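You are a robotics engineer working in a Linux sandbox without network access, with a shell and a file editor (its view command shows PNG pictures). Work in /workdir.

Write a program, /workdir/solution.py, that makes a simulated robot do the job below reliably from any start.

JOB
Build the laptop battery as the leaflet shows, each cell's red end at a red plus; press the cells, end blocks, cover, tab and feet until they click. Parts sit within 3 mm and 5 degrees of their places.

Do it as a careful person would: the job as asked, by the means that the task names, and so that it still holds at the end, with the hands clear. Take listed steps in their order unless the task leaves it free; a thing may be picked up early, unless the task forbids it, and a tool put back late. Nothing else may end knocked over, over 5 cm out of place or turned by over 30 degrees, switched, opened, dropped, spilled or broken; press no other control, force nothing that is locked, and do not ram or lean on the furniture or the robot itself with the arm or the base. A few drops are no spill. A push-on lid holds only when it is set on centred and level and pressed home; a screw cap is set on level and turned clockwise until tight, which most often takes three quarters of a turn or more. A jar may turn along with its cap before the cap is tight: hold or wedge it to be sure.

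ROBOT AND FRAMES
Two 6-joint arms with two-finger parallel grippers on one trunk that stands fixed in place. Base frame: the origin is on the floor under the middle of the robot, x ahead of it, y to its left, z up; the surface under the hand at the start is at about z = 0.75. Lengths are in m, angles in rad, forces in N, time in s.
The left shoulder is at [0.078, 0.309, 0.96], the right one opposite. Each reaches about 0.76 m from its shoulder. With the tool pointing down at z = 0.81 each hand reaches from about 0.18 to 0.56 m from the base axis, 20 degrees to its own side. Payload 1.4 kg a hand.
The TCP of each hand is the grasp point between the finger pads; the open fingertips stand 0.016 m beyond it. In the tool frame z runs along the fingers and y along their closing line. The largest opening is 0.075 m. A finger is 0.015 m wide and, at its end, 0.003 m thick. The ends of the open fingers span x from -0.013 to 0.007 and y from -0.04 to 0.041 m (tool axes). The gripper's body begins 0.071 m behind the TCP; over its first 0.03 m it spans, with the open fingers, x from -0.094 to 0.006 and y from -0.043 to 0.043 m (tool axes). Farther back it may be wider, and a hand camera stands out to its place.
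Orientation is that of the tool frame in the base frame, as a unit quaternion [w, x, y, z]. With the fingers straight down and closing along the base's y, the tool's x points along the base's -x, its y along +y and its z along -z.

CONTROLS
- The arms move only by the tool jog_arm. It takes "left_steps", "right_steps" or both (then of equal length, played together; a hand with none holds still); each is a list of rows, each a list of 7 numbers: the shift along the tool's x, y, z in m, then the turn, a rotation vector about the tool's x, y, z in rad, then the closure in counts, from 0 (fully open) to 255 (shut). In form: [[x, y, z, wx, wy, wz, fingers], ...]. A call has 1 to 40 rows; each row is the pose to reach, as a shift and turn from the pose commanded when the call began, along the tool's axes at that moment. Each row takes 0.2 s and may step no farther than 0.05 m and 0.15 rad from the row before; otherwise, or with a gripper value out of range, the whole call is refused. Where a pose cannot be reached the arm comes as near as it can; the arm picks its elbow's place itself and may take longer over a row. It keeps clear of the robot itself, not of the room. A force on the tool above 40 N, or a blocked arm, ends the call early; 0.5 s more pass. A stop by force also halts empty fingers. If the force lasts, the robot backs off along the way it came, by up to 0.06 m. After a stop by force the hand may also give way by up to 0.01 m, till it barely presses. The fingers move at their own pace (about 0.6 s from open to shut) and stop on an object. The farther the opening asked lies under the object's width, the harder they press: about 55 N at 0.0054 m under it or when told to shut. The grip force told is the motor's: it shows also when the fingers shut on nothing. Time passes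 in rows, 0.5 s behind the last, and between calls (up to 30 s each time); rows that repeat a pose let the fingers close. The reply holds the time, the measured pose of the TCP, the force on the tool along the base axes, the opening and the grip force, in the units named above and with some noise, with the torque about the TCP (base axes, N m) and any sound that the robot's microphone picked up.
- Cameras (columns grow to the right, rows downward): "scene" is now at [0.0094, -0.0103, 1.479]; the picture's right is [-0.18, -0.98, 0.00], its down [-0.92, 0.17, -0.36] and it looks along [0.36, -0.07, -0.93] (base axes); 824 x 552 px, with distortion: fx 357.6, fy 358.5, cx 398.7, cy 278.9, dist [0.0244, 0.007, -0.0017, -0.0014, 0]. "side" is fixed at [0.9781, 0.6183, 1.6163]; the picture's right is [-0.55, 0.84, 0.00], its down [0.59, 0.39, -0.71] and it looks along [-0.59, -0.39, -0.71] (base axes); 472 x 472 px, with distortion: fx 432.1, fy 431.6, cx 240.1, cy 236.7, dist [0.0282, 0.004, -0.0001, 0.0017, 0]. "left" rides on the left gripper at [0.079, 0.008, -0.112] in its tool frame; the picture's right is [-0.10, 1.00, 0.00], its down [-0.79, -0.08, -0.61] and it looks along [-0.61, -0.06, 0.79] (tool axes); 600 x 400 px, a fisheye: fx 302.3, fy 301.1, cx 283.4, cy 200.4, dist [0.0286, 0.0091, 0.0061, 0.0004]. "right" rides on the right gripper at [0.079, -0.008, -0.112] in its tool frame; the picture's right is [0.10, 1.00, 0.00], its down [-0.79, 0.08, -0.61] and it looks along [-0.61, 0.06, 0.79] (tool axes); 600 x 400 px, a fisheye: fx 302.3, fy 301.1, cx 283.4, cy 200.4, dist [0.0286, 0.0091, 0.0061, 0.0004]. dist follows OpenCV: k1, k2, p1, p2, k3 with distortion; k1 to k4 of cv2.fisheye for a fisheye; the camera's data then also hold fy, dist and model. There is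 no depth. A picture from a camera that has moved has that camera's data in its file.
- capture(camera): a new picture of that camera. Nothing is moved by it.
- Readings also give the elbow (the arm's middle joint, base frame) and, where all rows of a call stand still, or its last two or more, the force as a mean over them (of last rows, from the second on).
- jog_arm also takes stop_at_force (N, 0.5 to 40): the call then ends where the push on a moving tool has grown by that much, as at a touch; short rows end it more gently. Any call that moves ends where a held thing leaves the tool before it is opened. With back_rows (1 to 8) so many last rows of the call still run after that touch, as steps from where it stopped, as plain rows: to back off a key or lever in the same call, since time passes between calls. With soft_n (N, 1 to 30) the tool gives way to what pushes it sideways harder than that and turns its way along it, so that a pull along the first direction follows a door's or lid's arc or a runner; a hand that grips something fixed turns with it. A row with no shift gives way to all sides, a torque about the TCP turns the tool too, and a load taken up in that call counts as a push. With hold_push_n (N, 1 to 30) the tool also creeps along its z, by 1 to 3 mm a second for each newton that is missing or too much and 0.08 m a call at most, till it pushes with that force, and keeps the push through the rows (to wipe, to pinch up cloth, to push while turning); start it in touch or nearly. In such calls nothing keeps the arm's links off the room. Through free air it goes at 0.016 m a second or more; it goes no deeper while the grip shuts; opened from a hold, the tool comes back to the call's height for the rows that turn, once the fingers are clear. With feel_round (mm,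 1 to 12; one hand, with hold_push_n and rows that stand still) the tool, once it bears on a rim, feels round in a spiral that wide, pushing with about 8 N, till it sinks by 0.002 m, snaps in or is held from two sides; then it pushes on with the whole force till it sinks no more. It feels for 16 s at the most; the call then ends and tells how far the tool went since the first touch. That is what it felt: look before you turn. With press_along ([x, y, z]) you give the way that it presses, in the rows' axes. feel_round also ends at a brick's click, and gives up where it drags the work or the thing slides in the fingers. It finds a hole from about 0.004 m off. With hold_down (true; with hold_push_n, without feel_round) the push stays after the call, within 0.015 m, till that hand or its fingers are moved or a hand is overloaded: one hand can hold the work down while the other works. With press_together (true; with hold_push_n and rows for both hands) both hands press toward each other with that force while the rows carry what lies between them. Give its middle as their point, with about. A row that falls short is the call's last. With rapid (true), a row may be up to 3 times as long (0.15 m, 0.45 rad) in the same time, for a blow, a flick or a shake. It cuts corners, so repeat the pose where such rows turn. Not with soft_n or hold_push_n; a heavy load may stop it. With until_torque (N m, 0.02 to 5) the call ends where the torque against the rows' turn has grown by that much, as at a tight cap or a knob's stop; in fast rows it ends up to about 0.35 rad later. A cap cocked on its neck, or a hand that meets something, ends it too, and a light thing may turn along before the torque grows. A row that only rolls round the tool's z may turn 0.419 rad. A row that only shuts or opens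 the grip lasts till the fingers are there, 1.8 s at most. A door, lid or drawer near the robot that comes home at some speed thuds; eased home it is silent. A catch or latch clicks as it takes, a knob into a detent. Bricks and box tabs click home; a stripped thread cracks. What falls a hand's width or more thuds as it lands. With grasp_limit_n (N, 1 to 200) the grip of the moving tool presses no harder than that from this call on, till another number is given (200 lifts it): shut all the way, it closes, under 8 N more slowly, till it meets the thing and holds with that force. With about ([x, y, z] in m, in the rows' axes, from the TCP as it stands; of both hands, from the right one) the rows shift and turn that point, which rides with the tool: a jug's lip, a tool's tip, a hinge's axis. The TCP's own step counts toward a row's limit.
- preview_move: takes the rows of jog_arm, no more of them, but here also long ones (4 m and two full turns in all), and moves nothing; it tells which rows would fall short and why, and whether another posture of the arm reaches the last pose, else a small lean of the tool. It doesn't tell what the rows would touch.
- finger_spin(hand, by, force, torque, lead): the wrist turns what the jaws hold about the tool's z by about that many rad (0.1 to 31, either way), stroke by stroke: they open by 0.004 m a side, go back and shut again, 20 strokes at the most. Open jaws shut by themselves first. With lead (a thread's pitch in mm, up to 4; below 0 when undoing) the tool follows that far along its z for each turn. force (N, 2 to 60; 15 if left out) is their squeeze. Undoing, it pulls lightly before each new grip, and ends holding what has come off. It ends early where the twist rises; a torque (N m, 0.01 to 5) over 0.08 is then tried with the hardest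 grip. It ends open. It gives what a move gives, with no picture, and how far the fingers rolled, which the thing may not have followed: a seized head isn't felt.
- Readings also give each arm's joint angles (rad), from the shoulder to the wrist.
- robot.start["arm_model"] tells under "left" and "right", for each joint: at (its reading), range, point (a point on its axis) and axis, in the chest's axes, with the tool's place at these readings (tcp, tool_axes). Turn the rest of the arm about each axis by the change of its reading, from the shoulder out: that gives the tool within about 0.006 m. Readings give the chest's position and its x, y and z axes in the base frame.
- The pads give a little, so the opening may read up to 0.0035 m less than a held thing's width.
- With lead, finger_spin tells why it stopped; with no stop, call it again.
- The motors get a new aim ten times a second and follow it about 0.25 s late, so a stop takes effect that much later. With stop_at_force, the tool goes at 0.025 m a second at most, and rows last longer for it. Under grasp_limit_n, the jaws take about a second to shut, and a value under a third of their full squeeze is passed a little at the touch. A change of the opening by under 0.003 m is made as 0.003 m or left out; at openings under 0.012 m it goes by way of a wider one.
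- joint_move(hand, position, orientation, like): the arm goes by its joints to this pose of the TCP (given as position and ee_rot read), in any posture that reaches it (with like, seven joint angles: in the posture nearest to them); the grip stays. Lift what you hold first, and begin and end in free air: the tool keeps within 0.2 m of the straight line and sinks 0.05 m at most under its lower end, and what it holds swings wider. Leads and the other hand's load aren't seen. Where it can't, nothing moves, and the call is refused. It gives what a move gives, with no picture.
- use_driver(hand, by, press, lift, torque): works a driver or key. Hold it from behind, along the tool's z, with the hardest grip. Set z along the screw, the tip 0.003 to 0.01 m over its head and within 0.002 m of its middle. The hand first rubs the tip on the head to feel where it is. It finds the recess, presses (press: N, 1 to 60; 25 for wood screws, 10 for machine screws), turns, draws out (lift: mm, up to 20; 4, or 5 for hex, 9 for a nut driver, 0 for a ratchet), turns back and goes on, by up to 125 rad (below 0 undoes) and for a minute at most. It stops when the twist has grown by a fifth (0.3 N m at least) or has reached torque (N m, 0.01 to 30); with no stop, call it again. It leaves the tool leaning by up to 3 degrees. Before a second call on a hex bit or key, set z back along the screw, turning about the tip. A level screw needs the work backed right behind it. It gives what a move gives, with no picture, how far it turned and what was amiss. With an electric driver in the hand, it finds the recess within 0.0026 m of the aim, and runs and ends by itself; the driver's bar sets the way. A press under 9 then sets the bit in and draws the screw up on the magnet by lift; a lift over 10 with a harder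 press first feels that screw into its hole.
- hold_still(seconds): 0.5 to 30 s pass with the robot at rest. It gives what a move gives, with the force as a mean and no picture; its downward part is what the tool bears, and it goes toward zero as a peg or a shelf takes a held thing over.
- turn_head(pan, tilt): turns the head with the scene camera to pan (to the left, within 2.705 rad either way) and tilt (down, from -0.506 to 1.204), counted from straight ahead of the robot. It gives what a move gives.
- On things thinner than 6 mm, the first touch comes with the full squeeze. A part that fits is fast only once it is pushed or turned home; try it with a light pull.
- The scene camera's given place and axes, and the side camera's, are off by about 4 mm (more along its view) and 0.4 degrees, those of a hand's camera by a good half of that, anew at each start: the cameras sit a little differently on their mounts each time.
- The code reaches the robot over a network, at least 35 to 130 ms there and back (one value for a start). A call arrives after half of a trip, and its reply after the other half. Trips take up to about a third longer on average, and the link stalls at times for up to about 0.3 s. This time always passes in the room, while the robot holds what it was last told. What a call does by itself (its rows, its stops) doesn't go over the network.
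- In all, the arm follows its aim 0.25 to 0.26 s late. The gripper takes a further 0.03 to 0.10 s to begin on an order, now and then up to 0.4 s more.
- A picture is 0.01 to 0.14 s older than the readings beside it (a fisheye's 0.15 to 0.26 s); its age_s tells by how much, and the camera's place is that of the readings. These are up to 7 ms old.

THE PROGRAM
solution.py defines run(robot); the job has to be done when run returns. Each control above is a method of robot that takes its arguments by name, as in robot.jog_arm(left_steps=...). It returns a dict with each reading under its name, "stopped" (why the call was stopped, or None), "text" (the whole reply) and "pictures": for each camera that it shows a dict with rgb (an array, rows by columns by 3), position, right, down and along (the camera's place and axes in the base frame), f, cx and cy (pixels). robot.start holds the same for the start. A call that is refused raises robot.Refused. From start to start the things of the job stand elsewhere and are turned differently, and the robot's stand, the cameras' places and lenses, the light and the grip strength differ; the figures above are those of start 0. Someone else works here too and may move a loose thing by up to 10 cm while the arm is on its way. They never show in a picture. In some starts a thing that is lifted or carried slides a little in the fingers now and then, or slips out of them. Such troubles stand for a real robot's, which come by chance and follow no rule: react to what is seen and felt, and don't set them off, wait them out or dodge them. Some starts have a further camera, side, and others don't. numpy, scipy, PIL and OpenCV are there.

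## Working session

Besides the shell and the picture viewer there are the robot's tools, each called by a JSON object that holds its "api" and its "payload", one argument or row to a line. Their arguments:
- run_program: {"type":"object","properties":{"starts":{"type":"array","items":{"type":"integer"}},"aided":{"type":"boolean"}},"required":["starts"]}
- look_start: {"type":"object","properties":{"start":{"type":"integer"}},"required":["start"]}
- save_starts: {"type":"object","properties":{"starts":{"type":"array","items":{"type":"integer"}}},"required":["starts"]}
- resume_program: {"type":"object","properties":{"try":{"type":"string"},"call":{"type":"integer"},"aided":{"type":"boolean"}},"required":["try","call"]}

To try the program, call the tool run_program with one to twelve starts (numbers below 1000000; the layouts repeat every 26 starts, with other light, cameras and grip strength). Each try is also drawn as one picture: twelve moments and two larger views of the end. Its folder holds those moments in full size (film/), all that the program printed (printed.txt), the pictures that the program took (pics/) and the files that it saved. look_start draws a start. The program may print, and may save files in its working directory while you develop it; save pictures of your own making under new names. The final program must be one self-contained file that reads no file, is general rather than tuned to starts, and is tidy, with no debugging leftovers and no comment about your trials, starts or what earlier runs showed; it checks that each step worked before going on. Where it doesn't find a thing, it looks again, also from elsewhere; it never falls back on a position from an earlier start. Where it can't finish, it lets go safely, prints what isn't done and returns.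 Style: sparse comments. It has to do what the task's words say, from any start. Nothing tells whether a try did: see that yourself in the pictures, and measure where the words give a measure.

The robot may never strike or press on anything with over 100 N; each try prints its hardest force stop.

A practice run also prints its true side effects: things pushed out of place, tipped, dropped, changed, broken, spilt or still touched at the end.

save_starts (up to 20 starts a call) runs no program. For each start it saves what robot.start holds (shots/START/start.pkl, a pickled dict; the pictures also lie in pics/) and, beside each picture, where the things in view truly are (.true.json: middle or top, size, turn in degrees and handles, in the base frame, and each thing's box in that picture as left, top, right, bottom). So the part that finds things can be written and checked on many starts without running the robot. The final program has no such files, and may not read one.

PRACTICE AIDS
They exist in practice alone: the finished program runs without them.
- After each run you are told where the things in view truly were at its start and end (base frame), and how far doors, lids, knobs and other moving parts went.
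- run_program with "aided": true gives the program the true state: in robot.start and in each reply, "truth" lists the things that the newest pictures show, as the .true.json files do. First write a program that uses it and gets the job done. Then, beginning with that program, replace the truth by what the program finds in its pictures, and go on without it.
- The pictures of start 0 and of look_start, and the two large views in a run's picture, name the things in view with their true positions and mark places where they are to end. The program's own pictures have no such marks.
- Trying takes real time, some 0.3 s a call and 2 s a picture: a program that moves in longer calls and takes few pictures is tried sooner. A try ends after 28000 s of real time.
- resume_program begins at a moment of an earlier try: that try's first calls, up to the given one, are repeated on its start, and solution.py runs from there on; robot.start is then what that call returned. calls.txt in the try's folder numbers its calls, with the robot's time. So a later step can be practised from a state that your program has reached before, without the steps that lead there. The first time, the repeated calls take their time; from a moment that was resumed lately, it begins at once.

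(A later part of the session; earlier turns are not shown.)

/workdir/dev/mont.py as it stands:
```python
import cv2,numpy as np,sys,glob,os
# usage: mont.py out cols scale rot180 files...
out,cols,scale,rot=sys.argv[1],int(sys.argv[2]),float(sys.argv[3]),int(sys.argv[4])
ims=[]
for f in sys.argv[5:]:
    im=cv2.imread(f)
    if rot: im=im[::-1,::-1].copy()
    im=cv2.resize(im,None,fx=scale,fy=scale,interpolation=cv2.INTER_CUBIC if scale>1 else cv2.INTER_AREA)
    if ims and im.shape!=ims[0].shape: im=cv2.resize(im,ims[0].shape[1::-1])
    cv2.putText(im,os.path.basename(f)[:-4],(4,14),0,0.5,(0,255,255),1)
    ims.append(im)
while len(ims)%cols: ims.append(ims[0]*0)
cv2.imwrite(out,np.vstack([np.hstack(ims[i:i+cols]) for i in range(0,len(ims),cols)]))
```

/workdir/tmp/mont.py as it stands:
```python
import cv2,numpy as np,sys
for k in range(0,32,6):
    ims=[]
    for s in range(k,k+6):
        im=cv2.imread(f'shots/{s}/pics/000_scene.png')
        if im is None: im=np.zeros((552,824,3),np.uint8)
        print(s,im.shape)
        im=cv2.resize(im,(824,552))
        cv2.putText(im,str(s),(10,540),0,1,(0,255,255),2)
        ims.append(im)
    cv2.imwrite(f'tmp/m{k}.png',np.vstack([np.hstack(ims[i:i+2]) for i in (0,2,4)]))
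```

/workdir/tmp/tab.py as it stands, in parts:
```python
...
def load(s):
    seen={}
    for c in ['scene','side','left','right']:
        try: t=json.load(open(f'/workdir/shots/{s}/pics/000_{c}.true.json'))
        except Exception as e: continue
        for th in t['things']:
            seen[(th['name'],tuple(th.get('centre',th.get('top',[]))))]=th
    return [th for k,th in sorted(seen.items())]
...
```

{"api": "run_program", "payload": {
  "starts": [5,31,57],
  "aided": true
}}

```text
start 5: the program ran to its end; ended at 293 s after 253 calls; force stops 0; side effects: none; picture: runs/018_start5/film.png
truly, at the start (base frame, m): red protection board middle [0.478, -0.289, 0.769], turned -88.0 degrees; yellow thermal cutout middle [0.284, -0.038, 0.754], turned 44.0 degrees; green round cell middle [0.349, 0.224, 0.769], turned -90.0 degrees; green round cell middle [0.349, 0.128, 0.769], turned 90.0 degrees; green round cell middle [0.407, 0.224, 0.769], turned 90.0 degrees; green round cell middle [0.407, 0.128, 0.769], turned -90.0 degrees; green round cell middle [0.465, 0.224, 0.769], turned -90.0 degrees; green round cell middle [0.465, 0.128, 0.769], turned -90.0 degrees; blue contact block middle [0.301, -0.382, 0.765], turned 163.0 degrees; white charge gauge middle [0.405, -0.394, 0.757], turned -80.0 degrees; black battery cover middle [0.349, -0.054, 0.768], turned -90.0 degrees; orange release tab middle [0.336, -0.262, 0.765], turned -91.0 degrees; grey battery foot middle [0.502, -0.413, 0.755], turned 66.0 degrees; grey battery foot middle [0.289, -0.201, 0.755], turned 178.0 degrees; battery mat board middle [0.407, -0.054, 0.758], turned -90.0 degrees; grey battery shell middle [0.447, -0.054, 0.768], turned -90.0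 degrees
truly, at the end (base frame, m): red protection board middle [0.478, -0.289, 0.769], turned -88.0 degrees; yellow thermal cutout middle [0.284, -0.038, 0.754], turned 44.0 degrees; green round cell middle [0.349, 0.224, 0.769], turned -90.0 degrees; green round cell middle [0.349, 0.128, 0.769], turned 90.0 degrees; green round cell middle [0.407, 0.224, 0.769], turned 90.0 degrees; green round cell middle [0.407, 0.128, 0.769], turned -90.0 degrees; green round cell middle [0.465, 0.224, 0.769], turned -90.0 degrees; green round cell middle [0.465, 0.128, 0.769], turned -90.0 degrees; blue contact block middle [0.301, -0.383, 0.764], turned 164.0 degrees; white charge gauge middle [0.405, -0.394, 0.757], turned -80.0 degrees; black battery cover middle [0.348, -0.065, 0.768], turned -89.0 degrees; orange release tab middle [0.361, -0.065, 0.78], turned -90.0 degrees; grey battery foot middle [0.347, 0.017, 0.78], turned -88.0 degrees; grey battery foot middle [0.348, -0.147, 0.78], turned -88.0 degrees; battery mat board middle [0.406, -0.054, 0.758], turned -90.0 degrees; grey battery shell middle [0.446, -0.054, 0.768], turned -90.0 degrees
truly, parts that move: top key slides from 0 (shut) to 2 (open) mm: -0 at the start, -0 to -0 on the way, -0 at the end; fan wheel turns from 0 (shut) to 360 (open) degrees: -0 at the start, -0 to -0 on the way, -0 at the end
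[-0.15  0.25  0.23  0.02  0.08 -0.14] part [  7.45 -97.48   6.63  -0.06   0.03   0.55]
217 look held 0.74/583 0.71/386 0.39/69 corr [ 0.02 -0.3  -0.25 -0.03 -0.03  0.06] part [  6.54 -84.29  19.69  -0.49   0.01   0.52]
at 1.6 [-0.85  0.14 -0.5  -0.43 -0.02 -0.06]
   push 8 [-1.8 -1.1  9.7] [ 1.   -0.   -1.   -0.12 -0.09 -0.12] []
   push 14 [-0.1 -1.8 15.5] [ 0.89 -0.68 -1.62 -0.21 -0.18 -0.04] []
   push 19 [-1.6 -1.5 21.6] [ 1.11 -1.28 -2.4  -0.38 -0.3  -0.02] []
   push 23 [ 0.5 -0.8 24.4] [ 2.52 -3.15 -3.96 -0.73 -0.56 -0.02] []
225 look cover 0.73/577 0.71/387 0.76/1350 corr [-0.63 -0.51  0.11  0.02 -0.03  0.3 ] part [  8.64 -97.89   6.6   -0.08   0.06   0.48]
226 look held 0.73/603 0.72/394 0.38/69 corr [-0.07 -0.15 -0.15 -0.   -0.02  0.04] part [  7.73 -84.54  19.59  -0.69   0.     0.84]
at 1 [-0.82  0.28 -0.57 -0.61 -0.07  0.35]
   push 8 [ 0.1 -0.5 10.4] [-0.04 -0.79 -1.05 -0.18 -0.11  0.06] []
   push 14 [-0.7 -1.1 16.4] [ 0.56 -1.1  -1.76 -0.27 -0.21  0.14] []
   push 19 [-3.  -1.6 22. ] [ 0.9  -1.32 -2.32 -0.51 -0.41  0.13] []
   push 23 [ 0.3  1.  25.8] [ 2.7  -3.31 -4.06 -0.83 -0.67  0.1 ] []
234 look cover 0.74/621 0.7/394 0.75/1362 corr [-0.34  0.02 -0.05  0.03  0.02  0.  ] part [  9.62 -98.05   6.61  -0.07   0.05   0.47]
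235 look held 0.73/631 0.7/394 0.4/69 corr [-0.06 -0.02 -0.03  0.01  0.   -0.02] part [  8.69 -84.6   19.48  -0.57   0.05   0.32]
at 0 [-0.87  0.33 -0.69 -0.5  -0.   -0.14]
   push 8 [0.1 0.5 9.7] [ 0.14 -0.41 -0.67 -0.07 -0.06  0.13] []
   push 14 [-2.1 -1.1 16.7] [ 0.35 -0.98 -1.8  -0.22 -0.17  0.16] []
   push 19 [-0.4  0.  19.9] [ 0.77 -1.58 -2.44 -0.38 -0.28  0.16] []
   push 23 [-0.8 -1.4 25.8] [ 2.43 -3.31 -4.04 -0.79 -0.64  0.25] []
243 look cover 0.73/618 0.7/397 0.76/1352 corr [-0.02  0.08 -0.03  0.03 -0.03 -0.05] part [ 10.91 -98.45   6.6   -0.08   0.07   0.76]
244 look held 0.73/607 0.71/394 0.39/69 corr [-0.01 -0.02 -0.04  0.02 -0.01 -0.01] part [ 10.41 -84.82  19.41  -0.63  -0.02   0.53]
at 0 [-0.39  0.48 -0.75 -0.55 -0.1  -0.23]
   push 8 [-1.1 -1.   9.9] [ 0.71 -0.01 -0.84 -0.11 -0.1  -0.08] []
   push 14 [-1.3 -2.2 15.2] [ 1.28 -0.67 -1.66 -0.27 -0.22 -0.09] []
   push 19 [-1.4 -1.5 20.7] [ 0.96 -1.18 -2.51 -0.33 -0.37  0.01] []
   push 23 [-0.8 -1.5 25.2] [ 2.11 -3.41 -3.69 -0.63 -0.63  0.09] []
253 look end 0.73/638 0.71/469 0.6/107 corr [-0.02 -0.63 -0.68 -0.11 -0.02 -0.08] part [ 11.05 -84.88  18.33  -0.53   0.26   0.83]
TRUTH ([11.0, -86.0, 20.0], 0.0, 0, [0.775, 0.785])
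calls 253 real s 464 cpu s 11

start 31: the program ran to its end; ended at 284 s after 197 calls; force stops 0; side effects: none; picture: runs/018_start31/film.png
truly, at the start (base frame, m): red protection board middle [0.478, -0.289, 0.769], turned -88.0 degrees; yellow thermal cutout middle [0.284, -0.038, 0.754], turned 44.0 degrees; green round cell middle [0.349, 0.224, 0.769], turned -90.0 degrees; green round cell middle [0.349, 0.128, 0.769], turned 90.0 degrees; green round cell middle [0.407, 0.224, 0.769], turned 90.0 degrees; green round cell middle [0.407, 0.128, 0.769], turned -90.0 degrees; green round cell middle [0.465, 0.224, 0.769], turned -90.0 degrees; green round cell middle [0.465, 0.128, 0.769], turned -90.0 degrees; blue contact block middle [0.301, -0.382, 0.765], turned 163.0 degrees; white charge gauge middle [0.405, -0.394, 0.757], turned -80.0 degrees; black battery cover middle [0.349, -0.054, 0.768], turned -90.0 degrees; orange release tab middle [0.336, -0.262, 0.765], turned -91.0 degrees; grey battery foot middle [0.502, -0.413, 0.755], turned 66.0 degrees; grey battery foot middle [0.289, -0.201, 0.755], turned 178.0 degrees; battery leaflet middle [0.447, 0.532, 0.883], turned -70.0 degrees; battery mat board middle [0.407, -0.054, 0.758], turned -90.0 degrees
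truly, at the end (base frame, m): red protection board middle [0.476, -0.287, 0.769], turned -87.0 degrees; yellow thermal cutout middle [0.277, -0.038, 0.754], turned 47.0 degrees; green round cell middle [0.456, 0.015, 0.772], turned -89.0 degrees; green round cell middle [0.338, 0.127, 0.769], turned 91.0 degrees; green round cell middle [0.394, 0.224, 0.769], turned 91.0 degrees; green round cell middle [0.459, -0.123, 0.772], turned -89.0 degrees; green round cell middle [0.421, 0.014, 0.772], turned -89.0 degrees; green round cell middle [0.424, -0.124, 0.772], turned -89.0 degrees; blue contact block middle [0.301, -0.385, 0.765], turned 164.0 degrees; white charge gauge middle [0.405, -0.394, 0.757], turned -80.0 degrees; black battery cover middle [0.44, -0.055, 0.779], turned -89.0 degrees; orange release tab middle [0.334, -0.263, 0.765], turned -90.0 degrees; grey battery foot middle [0.502, -0.413, 0.755], turned 66.0 degrees; grey battery foot middle [0.289, -0.202, 0.755], turned 179.0 degrees; battery leaflet middle [0.447, 0.532, 0.883], turned -70.0 degrees; top key middle [0.567, 0.304, 0.774], slid to -0.0 (shut 0.0, open 0.002)
truly, parts that move: top key slides from 0 (shut) to 2 (open) mm: -0 at the start, -0 to -0 on the way, -0 at the end; power button slides from 0 (shut) to 1 (open) mm: -0 at the start, -0 to -0 on the way, -0 at the end; f six key slides from 0 (shut) to 2 (open) mm: -0 at the start, -0 to -0 on the way, -0 at the end; f five key slides from 0 (shut) to 2 (open) mm: -0 at the start, -0 to -0 on the way, -0 at the end; louder button slides from 0 (shut) to 1 (open) mm: -0 at the start, -0 to -0 on the way, -0 at the end; quieter button slides from 0 (shut) to 1 (open) mm: -0 at the start, -0 to -0 on the way, -0 at the end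; scr key slides from 0 (shut) to 2 (open) mm: -0 at the start, -0 to -0 on the way, -0 at the end; prt key slides from 0 (shut) to 2 (open) mm: -0 at the start, -0 to -0 on the way, -0 at the end
 [ 0.   0.5 22.2] [-4.08 -3.99 -6.71 -0.92  1.05  0.01] []
   push 23 [ 0.2 -0.1 25. ] [-4.4  -5.25 -8.82 -1.28  1.39 -0.06] []
   push 27 [ 2.2 -2.8 28.5] [ -5.9   -6.44 -13.91  -1.72   1.78  -0.05] []
   push 31 [ 2.8 -3.7 30.6] [ -6.27  -7.29 -14.69  -1.88   1.93  -0.08] []
   push 34 [ 5.  -4.3 35. ] [ -5.9   -8.6  -15.53  -1.98   2.06  -0.21] []
149 look pressed 0.39/146 0.34/296 0.46/212 corr [ 0.08  0.31  0.12  0.04  0.11 -0.18] part [ 71.11 -18.98  21.85   0.11  -9.2   -2.32]
TRUTH ([72.0, -26.0, 18.0], -2.0, 36, [0.759, 0.796])
grasp cover 20 -90 0
153 look over 0.2/137 0.65/492 0.84/668 corr [-0.63  2.39 -1.27  0.2   0.13 -0.39] part [  0.34 -98.19   6.83   0.07   0.06   0.16]
155 look near 0.44/142 0.71/467 0.83/680 corr [ 0.13  3.29 -0.52  0.5  -0.19 -0.61] part [  0.4  -97.24   6.18   0.38   0.03  -0.21]
grasp err [ 1.    0.33  2.64  0.07 -0.08  0.22]
159 look closed 0.42/130 0.7/499 0.77/610 corr [-0.18  0.78 -0.01  0.11  0.01 -0.16] part [  0.58 -98.04   6.05   0.63   0.01  -0.23]
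width 58.5 held [ 0.96  0.1   1.12 -0.4   0.09  0.07]
163 look above 0.39/118 0.0/0 0.76/607 corr [ 0.47  2.36  1.32  0.49 -0.18 -0.52] part [ 5.33 -4.04 41.77  0.01  0.2  -0.57]
167 cover (0, 0) 0  touch [ 3.95 -1.23  7.09] drag [ 3.85 -1.03  7.11 -0.11 -0.75 -0.27] down [ 3.86 -0.8   7.22] []
171 cover (2, 0) 4  touch [ 1.63 -0.92  7.14] drag [-6.4   0.81  4.46 -0.47 -0.49  0.52] down [-2.73  0.23  4.81] []
175 cover (-2, 0) 4  touch [-2.13  0.57  4.68] drag [ 5.38  0.73  5.06  0.35  0.8  -0.17] down [3.11 1.25 4.93] []
179 look end 0.33/123 0.0/0 0.8/687 corr [ 0.07 -0.64 -0.01 -0.12 -0.02 -0.39] part [ 3.73  0.58 24.98  0.28 -2.61 -0.31]
TRUTH ([1.0, -7.0, 24.0], 1.0, 2, [0.771, 0.798])
tips [-0.4  -1.59  4.61 -0.29 -0.05 -0.  ]
   push 8 [ 3.8 -2.8 11.7] [-0.59 -0.59 -1.16 -0.21  0.06  0.01] []
   push 14 [ 0.  -0.7 16. ] [-0.68 -1.84 -2.64 -0.32  0.3  -0.08] []
   push 19 [ 0.8 -0.5 20.3] [-2.04 -2.63 -4.25 -0.72  0.54 -0.01] []
   push 23 [ 0.7 -0.4 26.2] [-3.04 -4.48 -6.37 -1.06  0.82 -0.06] []
   push 27 [-2.2  2.8 27.4] [ -4.53  -6.64 -12.12  -1.75   1.45  -0.2 ] []
   push 31 [ 3.3 -2.8 31. ] [ -4.17  -7.28 -12.87  -1.8    1.49  -0.18] []
   push 34 [ 1.6 -0.6 33.7] [ -4.58  -7.57 -13.55  -1.88   1.59  -0.28] []
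192 look pressed 0.46/89 0.0/0 0.0/0 corr [ 2.29 -2.61  1.47 -0.2  -0.44 -0.37] part [ 3.73  0.58 24.98  0.28 -2.61 -0.31]
TRUTH ([1.0, -7.0, 19.0], 1.0, 0, [0.771, 0.787])
([1.0, -7.0, 19.0], 1.0, 0, [0.771, 0.787])
calls 197 real s 357 cpu s 6

start 57: the program ran to its end; ended at 197 s after 131 calls; force stops 0; side effects: none; picture: runs/018_start57/film.png
truly, at the start (base frame, m): red protection board middle [0.478, -0.289, 0.769], turned -88.0 degrees; yellow thermal cutout middle [0.284, -0.037, 0.754], turned 44.0 degrees; green round cell middle [0.349, 0.225, 0.769], turned -90.0 degrees; green round cell middle [0.349, 0.129, 0.769], turned 90.0 degrees; green round cell middle [0.407, 0.224, 0.769], turned 90.0 degrees; green round cell middle [0.407, 0.128, 0.769], turned -90.0 degrees; green round cell middle [0.465, 0.224, 0.769], turned -90.0 degrees; green round cell middle [0.465, 0.128, 0.769], turned -90.0 degrees; blue contact block middle [0.301, -0.382, 0.765], turned 163.0 degrees; white charge gauge middle [0.405, -0.394, 0.757], turned -80.0 degrees; black battery cover middle [0.349, -0.053, 0.768], turned -90.0 degrees; orange release tab middle [0.336, -0.261, 0.765], turned -91.0 degrees; grey battery foot middle [0.502, -0.413, 0.755], turned 66.0 degrees; grey battery foot middle [0.289, -0.201, 0.755], turned 178.0 degrees; battery mat board middle [0.407, -0.054, 0.758], turned -90.0 degrees; grey battery shell middle [0.447, -0.054, 0.768], turned -90.0 degrees
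truly, at the end (base frame, m): red protection board middle [0.478, -0.288, 0.769], turned -88.0 degrees; yellow thermal cutout middle [0.284, -0.037, 0.754], turned 44.0 degrees; green round cell middle [0.349, 0.225, 0.769], turned -90.0 degrees; green round cell middle [0.349, 0.129, 0.769], turned 90.0 degrees; green round cell middle [0.407, 0.225, 0.769], turned 90.0 degrees; green round cell middle [0.407, 0.129, 0.769], turned -90.0 degrees; green round cell middle [0.465, 0.225, 0.769], turned -90.0 degrees; green round cell middle [0.465, 0.129, 0.769], turned -90.0 degrees; blue contact block middle [0.301, -0.382, 0.764], turned 163.0 degrees; white charge gauge middle [0.446, 0.063, 0.773], turned 90.0 degrees; black battery cover middle [0.368, -0.104, 0.768], turned -90.0 degrees; orange release tab middle [0.336, -0.261, 0.765], turned -91.0 degrees; grey battery foot middle [0.502, -0.413, 0.755], turned 66.0 degrees; grey battery foot middle [0.347, -0.135, 0.779], turned -90.0 degrees; battery mat board middle [0.407, -0.053, 0.758], turned -90.0 degrees; grey battery shell middle [0.446, -0.053, 0.768], turned -90.0 degrees
truly, parts that move: fan wheel turns from 0 (shut) to 360 (open) degrees: -0 at the start, -0 to -0 on the way, -0 at the end; front right heat sink screw turns from 0 (shut) to 2320 (open) degrees: 0 at the start, 0 to 0 on the way, 0 at the end; f one key slides from 0 (shut) to 2 (open) mm: -0 at the start, -0 to -0 on the way, -0 at the end; f two key slides from 0 (shut) to 2 (open) mm: -0 at the start, -0 to -0 on the way, -0 at the end
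3 -4.41 -8.71 -1.21 -1.76  0.01] []
   push 27 [ 0.2 -1.2 28.1] [  5.48  -6.54 -14.24  -1.64  -1.95   0.18] ['heard: snap']
79 look pressed 0.4/228 0.57/369 0.87/98 corr [ 0.19 -0.09 -0.31 -0.   -0.04 -0.04] part [-113.99    0.11   13.73   -0.49    0.33  179.28]
TRUTH ([-117.0, -1.0, 13.0], 180.0, 0, [0.765, 0.78])
grasp foot 10 90 0
83 look over 0.6/832 0.67/108 0.55/85 corr [ 0.37 -0.02  0.21  0.01 -0.08  0.13] part [ 148.86 -156.16   -5.3     0.     -0.47  -91.29]
85 look near 0.57/782 0.64/67 0.54/97 corr [ 0.25  0.58  0.51  0.17 -0.02  0.08] part [ 149.01 -155.72   -5.64   -0.06   -0.85  -91.42]
grasp err [ 1.02 -1.97 -0.97 -0.28 -0.13  0.14]
89 look closed 0.54/761 0.59/65 0.47/44 corr [ 0.2  -0.02 -0.33  0.02 -0.01  0.04] part [ 148.87 -155.57   -5.61   -0.05   -0.74  -91.3 ]
width 25.2 held [-3.13  0.51 -1.41  0.11 -0.57  0.03]
93 look above 0.66/269 0.76/756 0.11/66 corr [ 1.05 -0.1   0.25  0.05 -0.1  -0.1 ] part [ 84.05 -97.04  43.2   -0.4   -0.11  -0.63]
97 foot (2, 2) 3  touch [ 2.99  0.65 -2.11] drag [ 0.8  -1.21 -2.06  2.58 -4.71 -0.05] down [ 1.24  0.02 -3.06] []
101 foot (-2, 2) 3  touch [-0.13 -0.1  -1.98] drag [ 1.95 -2.04 -2.35  2.36  3.68  0.08] down [ 0.61 -0.63 -1.81] []
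105 foot (2, -2) 3  touch [ 1.9  -1.21 -1.43] drag [-14.36  21.91   0.54   0.93  -1.49   0.09] down [-12.38  18.38  -0.84] []
109 foot (-2, -2) 3  touch [-1.09 -3.34 -1.62] drag [ 9.82  9.12 -2.15 -1.66  2.61 -0.66] down [ 3.26  3.83 -2.77] []
113 foot (2, 2) 3  touch [ 2.18  0.69 -1.09] drag [-1.48 -3.89 -2.32  2.37 -4.37  0.19] down [ 0.99 -1.74 -2.75] []
117 look end 0.66/260 0.74/757 0.33/111 corr [ 0.1  -0.43 -0.2  -0.04 -0.04  0.11] part [ 83.54 -94.47  19.49   1.34  -1.5    0.98]
TRUTH ([81.0, -100.0, 19.0], 0.0, 0, [0.773, 0.784])
tips [ 0.52 -0.82  0.35 -0.42 -0.23  0.08]
   push 8 [-0.2  0.3  8.9] [-0.06 -0.2  -1.85 -0.15 -0.08  0.03] []
   push 14 [-4.3 -1.9 17. ] [ 0.12 -0.48 -2.4  -0.4  -0.18  0.  ] []
   push 19 [ 1.4  0.9 21.3] [ 0.42 -0.7  -2.75 -0.48 -0.24 -0.01] []
   push 23 [-1.2  0.6 23.7] [ 1.39 -1.37 -3.65 -0.67 -0.37 -0.09] []
   push 27 [-0.6  1.1 27.9] [ 2.69 -3.44 -6.21 -1.12 -0.65 -0.09] []
   push 31 [ 2.5  1.1 30.4] [ 2.63 -4.7  -7.85 -1.39 -0.79  0.02] []
   push 34 [ 1.5  1.2 33.4] [ 2.81 -4.78 -8.17 -1.42 -0.82 -0.  ] []
130 look pressed 0.63/252 0.73/834 0.42/108 corr [-0.38 -0.36  0.04 -0.04  0.02  0.01] part [ 83.41 -93.86  19.22   1.74  -1.67  -0.3 ]
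TRUTH ([81.0, -100.0, 19.0], 0.0, 0, [0.773, 0.784])
calls 131 real s 264 cpu s 3
```

```bash
cd /workdir; grep -v '^ *\[' runs/018_start57/printed.txt | sed -n 14,29p | cut -c1-230; echo; grep -v '^ *\[' runs/018_start31/printed.txt | grep -v 'look \(over\|near\|closed\|cal\)\|grasp\|width' | head -62 | cut -c1-170; echo;  grep  '^at\|snap\|TRUTH\|push 23\|grasp [ft]' runs/018_start5/printed.txt | cut -c1-100 | head -50
```

```text
28 gauge (3, 3) 5  touch [3.44 2.61 6.39] drag [-3.01  4.43  7.89  3.65 -3.04  0.43] touch [-0.07  3.9   1.69] drag [-0.7  -0.4   1.16  2.72  0.24  0.24] down [ 0.91 -0.52 -1.16] []
34 gauge (3, -3) 5  touch [ 4.88 -1.52  6.67] drag [-3.16 -2.85  7.02 -3.   -3.32  0.26] touch [-0.21 -1.94  1.39] drag [ 2.34  5.59  1.   -2.64 -0.15 -0.42] down [-0.85  1.18 -1.04] []
40 gauge (3, 3) 4  touch [3.62 3.08 6.46] drag [-2.74 -0.1   5.75  2.85 -3.49  0.33] touch [-0.3   0.96 -1.16] drag [-1.19 -2.12 -1.03  1.94  0.31 -0.06] down [ 0.32  0.04 -1.13] []
46 gauge (3, -3) 4  touch [ 4.07 -3.14  6.85] drag [-2.97 -4.72  6.82 -3.08 -3.3   0.48] touch [-0.31 -4.12  1.56] drag [ 0.65 -1.18  1.37 -3.91  0.18 -0.32] down [-0.79 -3.58  2.18] []
52 gauge (3, 3) 5  touch [3.84 1.92 6.55] drag [-3.1   3.92  5.99  3.26 -3.23  0.5 ] touch [-0.46  4.55  1.7 ] drag [-0.99  0.5   1.37  2.75  0.3   0.1 ] down [ 1.05 -0.19 -0.88] []
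58 gauge (3, -3) 5  touch [ 3.96 -0.72  6.64] drag [-4.36  0.09  9.05 -2.5  -2.8  -0.  ] touch [-1.48  0.75  7.44] drag [ 1.5  29.42  6.4   3.4   0.11 -1.03] down [-0.67 24.71  3.86] []
64 gauge (3, 3) 5  touch [4.22 2.62 6.47] drag [-3.27  3.69  6.05  3.37 -3.31  0.2 ] touch [-0.26  4.66  1.96] drag [-0.11 -4.6  -1.31  1.62 -0.16  0.17] down [ 0.3  -0.38 -0.89] []
68 look end 0.35/207 0.56/456 0.77/101 corr [-0.48 -0.84 -1.03 -0.01 -0.09  0.18] part [-114.45    0.24   14.17   -0.52    0.27  178.89]
TRUTH ([-116.0, -1.0, 14.0], 179.0, 0, [0.766, 0.781])
tips [ 2.59 -0.01 -1.66 -0.49 -0.34 -0.18]
   push 8 [-6.9 -5.1 10.4] [ 1.43 -0.12 -1.96 -0.04 -0.43 -0.01] []
   push 14 [ 0.1  0.3 17.1] [ 3.23 -1.28 -3.95 -0.31 -0.99 -0.09] []
   push 19 [-3.5 -2.8 20.6] [ 4.2  -2.43 -5.55 -0.61 -1.27  0.  ] []
   push 23 [ 0.5  0.3 25. ] [ 5.73 -4.41 -8.71 -1.21 -1.76  0.01] []
   push 27 [ 0.2 -1.2 28.1] [  5.48  -6.54 -14.24  -1.64  -1.95   0.18] ['heard: snap']
79 look pressed 0.4/228 0.57/369 0.87/98 corr [ 0.19 -0.09 -0.31 -0.   -0.04 -0.04] part [-113.99    0.11   13.73   -0.49    0.33  179.28]

/workdir/runs/018_start31
variant 1 1799015470.1245177
mount 0.3398438008017541
22 look above 0.5/230 0.58/500 0.38/136 corr [-0.73  0.41  1.27  0.12  0.01  0.12] part [-69.57  17.42  39.58  -0.08  -0.44   0.1 ]
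26 cell (2, 0) 3  touch [ 2.41 -1.19  3.8 ] drag [-3.86 -0.82  0.73 -0.39 -1.45  0.11] down [-0.68 -0.05  1.22] []
30 cell (2, 0) 3  touch [ 2.   -1.94  3.41] drag [-4.3  -2.51  2.37 -0.47 -1.14 -0.14] down [-0.64 -0.68  1.21] []
34 look end 0.49/226 0.57/511 0.46/196 corr [ 0.07 -0.56 -0.76 -0.08  0.04 -0.01] part [-69.02  17.25  18.36   0.25  -0.34  -0.52]
TRUTH ([-70.0, 17.0, 19.0], 0.0, 1, [0.77, 0.789])
tips [-0.97 -0.3   2.06 -0.19 -0.11  0.19]
   push 8 [-3.   2.4  9.7] [-0.17 -1.27 -2.94 -0.29  0.11 -0.05] []
   push 14 [ 2.  -1.  15.7] [-0.49 -1.26 -7.99 -0.61  0.13  0.03] ['heard: snap']
42 look pressed 0.53/177 0.53/474 0.17/210 corr [-0.25 -0.2  -0.45 -0.03  0.07 -0.01] part [-68.97  17.34  18.36   0.25  -0.34  -0.55]
TRUTH ([-70.0, 17.0, 12.0], 0.0, 12, [0.761, 0.783])
56 look above 0.56/103 0.6/558 0.43/103 corr [-0.16  1.01  1.02  0.11 -0.04  0.2 ] part [64.03 19.15 35.7  -0.44  1.12  0.73]
60 cell (2, 0) 3  touch [-0.96 -0.51  1.01] drag [-4.03  1.4  -0.05 -0.3  -1.48  0.5 ] down [-0.48 -0.44  1.52] []
64 cell (2, 0) 3  touch [-0.24 -4.16  2.38] drag [-2.86 -0.61  0.21 -0.31 -1.58  0.17] down [-0.86 -0.5   1.45] []
68 look end 0.52/108 0.6/541 0.42/165 corr [-0.03 -0.41 -1.48  0.01  0.16 -0.08] part [69.34 17.04 18.62  0.08 -0.79 -0.15]
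TRUTH ([68.0, 16.0, 19.0], -1.0, 2, [0.769, 0.789])
tips [-1.75 -0.57  2.93 -0.38  0.31  0.14]
   push 8 [ 0.   0.2 10. ] [-1.04 -0.79 -3.11 -0.26  0.52  0.01] []
   push 14 [ 1.2 -1.2 15.3] [ -2.32  -2.63 -10.52  -0.69   1.08  -0.01] ['heard: snap']
76 look pressed 0.54/125 0.63/476 0.09/186 corr [ 0.04 -0.29 -0.25 -0.03  0.05  0.02] part [69.26 17.08 18.62  0.08 -0.79 -0.14]
TRUTH ([68.0, 16.0, 12.0], -1.0, 2, [0.762, 0.781])
90 look above 0.64/291 0.51/392 0.45/133 corr [-0.62  0.21  0.83  0.06 -0.    0.08] part [-72.77 -16.15  36.99  -0.01  -0.26   0.21]
94 cell (2, 0) 3  touch [-0.12 -0.44  3.32] drag [-3.28 -1.53  0.61 -0.4  -1.26 -0.17] down [-0.32 -0.07  1.01] []
98 cell (2, 0) 3  touch [ 1.77 -0.91  3.91] drag [-3.36 -1.12  0.5  -0.39 -1.31  0.05] down [-0.37  0.25  1.29] []
102 look end 0.61/253 0.51/447 0.46/193 corr [ 0.04 -0.55 -1.09 -0.07  0.04 -0.01] part [-68.8  -17.62  18.04   0.29  -0.1   -0.28]
TRUTH ([-70.0, -18.0, 19.0], 0.0, 1, [0.77, 0.788])
tips [-0.59 -0.08  3.2  -0.29 -0.16  0.22]
   push 8 [-5.5  4.1  8.8] [-0.64 -1.1  -3.05 -0.46  0.12  0.14] []
   push 14 [-4.8  3.9 13.6] [-0.48 -1.88 -8.69 -0.86  0.15  0.12] ['heard: snap']
110 look pressed 0.65/210 0.48/353 0.21/193 corr [-0.16 -0.11 -0.25 -0.03  0.02  0.03] part [-68.8  -17.66  18.04   0.29  -0.1   -0.28]
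TRUTH ([-70.0, -18.0, 12.0], 0.0, 11, [0.761, 0.783])
124 look above 0.41/105 0.31/400 0.34/120 corr [-0.44  4.87  4.04  0.43 -0.3   0.09] part [ 63.3  -12.58  38.67  -0.44   0.7    0.47]
128 cell (2, 0) 3  touch [ 0.62 -1.91  7.83] drag [-2.43 -1.26  5.35 -0.59 -1.6   0.01] down [1.16 2.81 6.73] []
132 cell (2, 0) 3  touch [ 0.99 -2.89  6.06] drag [-0.44 -2.5   5.1  -0.82 -1.89 -0.08] down [2.46 1.98 6.67] []
136 look end 0.32/159 0.32/389 0.46/200 corr [-0.44 -0.25 -1.25 -0.07  0.31 -0.26] part [ 70.73 -18.77  21.84   0.05  -9.34  -2.09]
TRUTH ([72.0, -26.0, 18.0], -2.0, 35, [0.759, 0.796])
tips [-1.52 -0.72  5.03 -0.37  0.15  0.21]
   push 8 [ 1.7 -2.3 10.8] [-0.96 -0.8  -1.36 -0.16  0.27  0.02] []
   push 14 [-4.5  3.  16.3] [-2.19 -2.21 -3.63 -0.53  0.65 -0.  ] []
   push 19 [ 0.   0.5 22.2] [-4.08 -3.99 -6.71 -0.92  1.05  0.01] []
   push 23 [ 0.2 -0.1 25. ] [-4.4  -5.25 -8.82 -1.28  1.39 -0.06] []
   push 27 [ 2.2 -2.8 28.5] [ -5.9   -6.44 -13.91  -1.72   1.78  -0.05] []
   push 31 [ 2.8 -3.7 30.6] [ -6.27  -7.29 -14.69  -1.88   1.93  -0.08] []
   push 34 [ 5.  -4.3 35. ] [ -5.9   -8.6  -15.53  -1.98   2.06  -0.21] []
149 look pressed 0.39/146 0.34/296 0.46/212 corr [ 0.08  0.31  0.12  0.04  0.11 -0.18] part [ 71.11 -18.98  21.85   0.11  -9.2   -2.32]
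TRUTH ([72.0, -26.0, 18.0], -2.0, 36, [0.759, 0.796])
163 look above 0.39/118 0.0/0 0.76/607 corr [ 0.47  2.36  1.32  0.49 -0.18 -0.52] part [ 5.33 -4.04 41.77  0.01  0.2  -0.57]
167 cover (0, 0) 0  touch [ 3.95 -1.23  7.09] drag [ 3.85 -1.03  7.11 -0.11 -0.75 -0.27] down [ 3.86 -0.8   7.22] []
171 cover (2, 0) 4  touch [ 1.63 -0.92  7.14] drag [-6.4   0.81  4.46 -0.47 -0.49  0.52] down [-2.73  0.23  4.81] []
175 cover (-2, 0) 4  touch [-2.13  0.57  4.68] drag [ 5.38  0.73  5.06  0.35  0.8  -0.17] down [3.11 1.25 4.93] []
179 look end 0.33/123 0.0/0 0.8/687 corr [ 0.07 -0.64 -0.01 -0.12 -0.02 -0.39] part [ 3.73  0.58 24.98  0.28 -2.61 -0.31]
TRUTH ([1.0, -7.0, 24.0], 1.0, 2, [0.771, 0.798])
tips [-0.4  -1.59  4.61 -0.29 -0.05 -0.  ]
   push 8 [ 3.8 -2.8 11.7] [-0.59 -0.59 -1.16 -0.21  0.06  0.01] []
   push 14 [ 0.  -0.7 16. ] [-0.68 -1.84 -2.64 -0.32  0.3  -0.08] []
   push 19 [ 0.8 -0.5 20.3] [-2.04 -2.63 -4.25 -0.72  0.54 -0.01] []
   push 23 [ 0.7 -0.4 26.2] [-3.04 -4.48 -6.37 -1.06  0.82 -0.06] []
   push 27 [-2.2  2.8 27.4] [ -4.53  -6.64 -12.12  -1.75   1.45  -0.2 ] []
   push 31 [ 3.3 -2.8 31. ] [ -4.17  -7.28 -12.87  -1.8    1.49  -0.18] []
   push 34 [ 1.6 -0.6 33.7] [ -4.58  -7.57 -13.55  -1.88   1.59  -0.28] []

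grasp foot 10 90 0
at 4 [ 2.44 -1.05  0.41 -0.1  -0.79  0.24]
   push 23 [-1.1 -1.8 25.5] [ 1.43 -3.66 -4.04 -0.66 -0.94  0.38] []
at 3 [ 4.57 -1.45  0.16 -0.41 -0.97 -0.07]
   push 23 [-0.9 -0.3 24.9] [ 2.04 -3.54 -4.45 -0.65 -0.65  0.34] []
at 2.3 [ 2.33 -1.89  0.15 -0.31 -1.6   0.01]
   push 23 [-0.3  0.  25.6] [ 2.14 -3.8  -4.49 -0.63 -0.65  0.24] []
at 1.6 [ 1.93 -1.48  0.26 -0.08 -0.86  0.36]
   push 23 [ 1.   1.2 26.1] [ 2.21 -4.25 -3.92 -0.74 -0.83  0.27] []
at 1 [-0.23 -0.84 -0.57  0.01 -0.93  0.15]
   push 23 [-0.8  0.3 25.6] [ 2.76 -3.99 -5.1  -0.5  -0.92  0.32] []
at 0 [ 1.28 -2.24 -0.03 -0.28 -0.38  0.09]
   push 23 [-1.  -0.6 24.1] [ 2.66 -3.18 -5.46 -0.59 -0.99  0.24] []
at 0 [-0.54 -1.09  0.09 -0.37 -0.62 -0.23]
   push 23 [-1.7 -1.  25.5] [ 3.04 -4.19 -5.46 -0.71 -1.01  0.29] []
TRUTH ([-80.0, -101.0, 20.0], 0.0, 0, [0.775, 0.786])
grasp foot 10 90 0
at 4 [ 0.24  4.08 -0.27 -0.13 -0.8  -0.05]
   push 23 [-1.6 -0.1 24.9] [ 0.3  -1.89 -2.87 -0.34 -0.26  0.27] []
at 3 [ 1.35  0.24 -0.6  -0.34 -0.79 -0.09]
   push 23 [-1.8 -0.4 24.7] [ 1.11 -3.39 -3.3  -0.82 -0.34  0.07] []
at 2.3 [ 0.08 -0.08  0.08 -0.02 -0.32  0.19]
   push 23 [-1.6  0.3 24.2] [ 1.22 -3.52 -3.76 -0.86 -0.44  0.1 ] []
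at 1.6 [-0.68  0.65  0.59  0.11 -0.51  0.25]
   push 23 [-1.2 -0.1 24.7] [ 2.19 -3.39 -4.06 -0.87 -0.5   0.07] []
at 1 [ 0.35  2.35  0.79  0.11 -0.6  -0.53]
   push 23 [-0.9  0.7 23.6] [ 1.57 -3.54 -4.02 -0.81 -0.57  0.22] []
at 0 [-0.12 -1.07 -0.2  -0.24 -0.06 -0.15]
   push 23 [-1.9 -0.7 25.1] [ 1.13 -2.79 -3.67 -1.   -0.54  0.1 ] []
at 0 [-0.61 -0.69 -0.17 -0.26 -0.51  0.46]
   push 23 [-0.7 -1.2 25.4] [ 1.3  -3.12 -3.88 -0.86 -0.51  0.14] []
TRUTH ([89.0, -100.0, 20.0], 1.0, 0, [0.775, 0.786])
grasp tab 10 0 0
at 4 [-0.47  2.86  0.07 -0.43 -0.09  0.52]
   push 23 [-1.7 -1.5 24.8] [ 1.2  -2.43 -2.94 -0.35 -0.53  0.27] []
at 3 [ 0.35  3.72 -0.05 -0.46  0.05 -0.01]
   push 23 [-1.6 -1.  24.8] [ 2.62 -2.55 -3.73 -0.47 -0.57 -0.03] []
at 2.3 [-0.12  2.43 -0.03 -0.31  0.05 -0.07]
   push 23 [-2.6 -1.7 26. ] [ 1.97 -1.46 -3.17 -0.55 -0.52 -0.08] []
at 1.6 [-0.85  0.14 -0.5  -0.43 -0.02 -0.06]
   push 23 [ 0.5 -0.8 24.4] [ 2.52 -3.15 -3.96 -0.73 -0.56 -0.02] []
at 1 [-0.82  0.28 -0.57 -0.61 -0.07  0.35]
   push 23 [ 0.3  1.  25.8] [ 2.7  -3.31 -4.06 -0.83 -0.67  0.1 ] []
at 0 [-0.87  0.33 -0.69 -0.5  -0.   -0.14]
   push 23 [-0.8 -1.4 25.8] [ 2.43 -3.31 -4.04 -0.79 -0.64  0.25] []
at 0 [-0.39  0.48 -0.75 -0.55 -0.1  -0.23]
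   push 23 [-0.8 -1.5 25.2] [ 2.11 -3.41 -3.69 -0.63 -0.63  0.09] []
TRUTH ([11.0, -86.0, 20.0], 0.0, 0, [0.775, 0.785])
```

```bash
cd /workdir; cat > dev/rd.py <<'EOF'
import pickle,cv2,glob
def rundir(n):
    a,_,b=str(n).partition('.')
    return sorted(glob.glob(f'/workdir/runs/{int(a):03d}_start{b or "*"}'))[0]
def readlog(n,pics=True):
    out=[]
    with open(rundir(n)+'/log.pkl','rb') as f:
        while True:
            try: e=pickle.load(f)
            except Exception: break
            if isinstance(e[2],dict) and pics:
                for p in e[2]['pictures'].values(): p['rgb']=cv2.imdecode(p['rgb'],1)
            out.append(e)
    return out
EOF
sed -n '/^110 look/,/^124 look/p' runs/018_start31/printed.txt | cut -c1-170; python3 - <<'EOF'
import sys; sys.path+=['dev']
from rd import *
for run in ('18.31','18.57','18.5','17.57'):
  L=readlog(run,False); prev={}
  for i,(n,kw,r) in enumerate(L):
    h=[l for l in r.get('text','').splitlines() if 'heard' in l]
    if h: print(run,i,h)
    if run=='18.31':
      for t in r.get('truth',[]):
        if any(k in t['name'] for k in('mat b','cover','shell')):
            v=(t['centre'],t['yaw'],t['foot_top_z'])
            if prev.get(t['name'])!=v: print('   ',i,t['name'],v)
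            prev[t['name']]=v
EOF
python3 dev/mont.py tmp/a.png 3 1 1 $(ls runs/018_start31/pics/*left.png | sed -n '23,31p;33,35p')
```

```text
110 look pressed 0.65/210 0.48/353 0.21/193 corr [-0.16 -0.11 -0.25 -0.03  0.02  0.03] part [-68.8  -17.66  18.04   0.29  -0.1   -0.28]
TRUTH ([-70.0, -18.0, 12.0], 0.0, 11, [0.761, 0.783])
grasp cell 30 -90 0
114 look over 0.55/382 0.57/183 0.46/198 corr [ 0.16 -0.34 -0.36 -0.11 -0.01 -0.04] part [-181.88   18.78    8.96    0.01    0.24   -0.41]
116 look near 0.54/358 0.52/128 0.39/193 corr [ 0.15  0.66  0.89  0.13 -0.03  0.05] part [-181.95   18.88    8.85    0.      0.14   -0.38]
grasp err [ 0.91 -0.58 -0.18  0.34 -0.2  -0.02]
120 look closed 0.58/364 0.41/61 0.28/126 corr [-0.06  0.33  0.13  0.07  0.03  0.04] part [-181.89   18.93    8.85    0.      0.14   -0.37]
width 19.8 held [-0.52  0.4  -2.21  0.24  0.2  -0.08]
124 look above 0.41/105 0.31/400 0.34/120 corr [-0.44  4.87  4.04  0.43 -0.3   0.09] part [ 63.3  -12.58  38.67  -0.44   0.7    0.47]
    0 black battery cover ([0.349, -0.054, 0.768], -90.0, [0.76, 0.776])
    0 battery mat board ([0.407, -0.054, 0.758], -90.0, [0.75, 0.766])
    8 grey battery shell ([0.447, -0.054, 0.768], -90.0, [0.76, 0.776])
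    25 grey battery shell ([0.447, -0.053, 0.768], -90.0, [0.76, 0.776])
    27 grey battery shell ([0.446, -0.053, 0.768], -90.0, [0.76, 0.776])
18.31 38 ['heard: snap']
    58 grey battery shell ([0.446, -0.054, 0.768], -90.0, [0.76, 0.776])
    63 grey battery shell ([0.446, -0.053, 0.768], -90.0, [0.76, 0.776])
18.31 72 ['heard: snap']
    97 black battery cover ([0.349, -0.053, 0.768], -90.0, [0.76, 0.776])
18.31 106 ['heard: snap']
    121 black battery cover ([0.341, -0.053, 0.768], -89.0, [0.76, 0.776])
    123 grey battery shell ([0.439, -0.05, 0.768], -89.0, [0.76, 0.776])
    123 battery mat board ([0.399, -0.051, 0.758], -89.0, [0.75, 0.766])
    160 black battery cover ([0.34, -0.052, 0.81], -89.0, [0.802, 0.819])
    161 black battery cover ([0.34, -0.052, 0.811], -89.0, [0.802, 0.819])
    162 black battery cover ([0.435, -0.057, 0.802], -89.0, [0.793, 0.811])
    164 black battery cover ([0.437, -0.051, 0.793], -89.0, [0.783, 0.803])
    165 black battery cover ([0.438, -0.056, 0.787], -89.0, [0.776, 0.798])
    167 black battery cover ([0.439, -0.056, 0.787], -89.0, [0.776, 0.798])
    168 black battery cover ([0.439, -0.053, 0.788], -89.0, [0.776, 0.8])
    169 black battery cover ([0.439, -0.053, 0.787], -89.0, [0.775, 0.798])
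    169 grey battery shell ([0.439, -0.051, 0.768], -89.0, [0.76, 0.776])
    170 black battery cover ([0.44, -0.047, 0.785], -89.0, [0.771, 0.799])
    170 grey battery shell ([0.44, -0.054, 0.768], -89.0, [0.76, 0.776])
    170 battery mat board ([0.4, -0.055, 0.758], -89.0, [0.75, 0.766])
    171 black battery cover ([0.44, -0.048, 0.784], -89.0, [0.771, 0.798])
    172 black battery cover ([0.441, -0.049, 0.794], -89.0, [0.785, 0.803])
    173 black battery cover ([0.44, -0.049, 0.784], -89.0, [0.771, 0.798])
    174 black battery cover ([0.44, -0.055, 0.784], -89.0, [0.771, 0.798])
    174 grey battery shell ([0.44, -0.055, 0.768], -89.0, [0.76, 0.776])
    181 black battery cover ([0.441, -0.055, 0.784], -89.0, [0.771, 0.796])
    182 black battery cover ([0.441, -0.055, 0.783], -89.0, [0.771, 0.796])
    187 black battery cover ([0.441, -0.055, 0.783], -89.0, [0.771, 0.795])
18.31 189 ['heard: snap, snap']
    189 black battery cover ([0.44, -0.055, 0.779], -89.0, [0.771, 0.787])
18.57 75 ['heard: snap']
17.57 177 ['heard: snap']
17.57 203 ['heard: snap']
```

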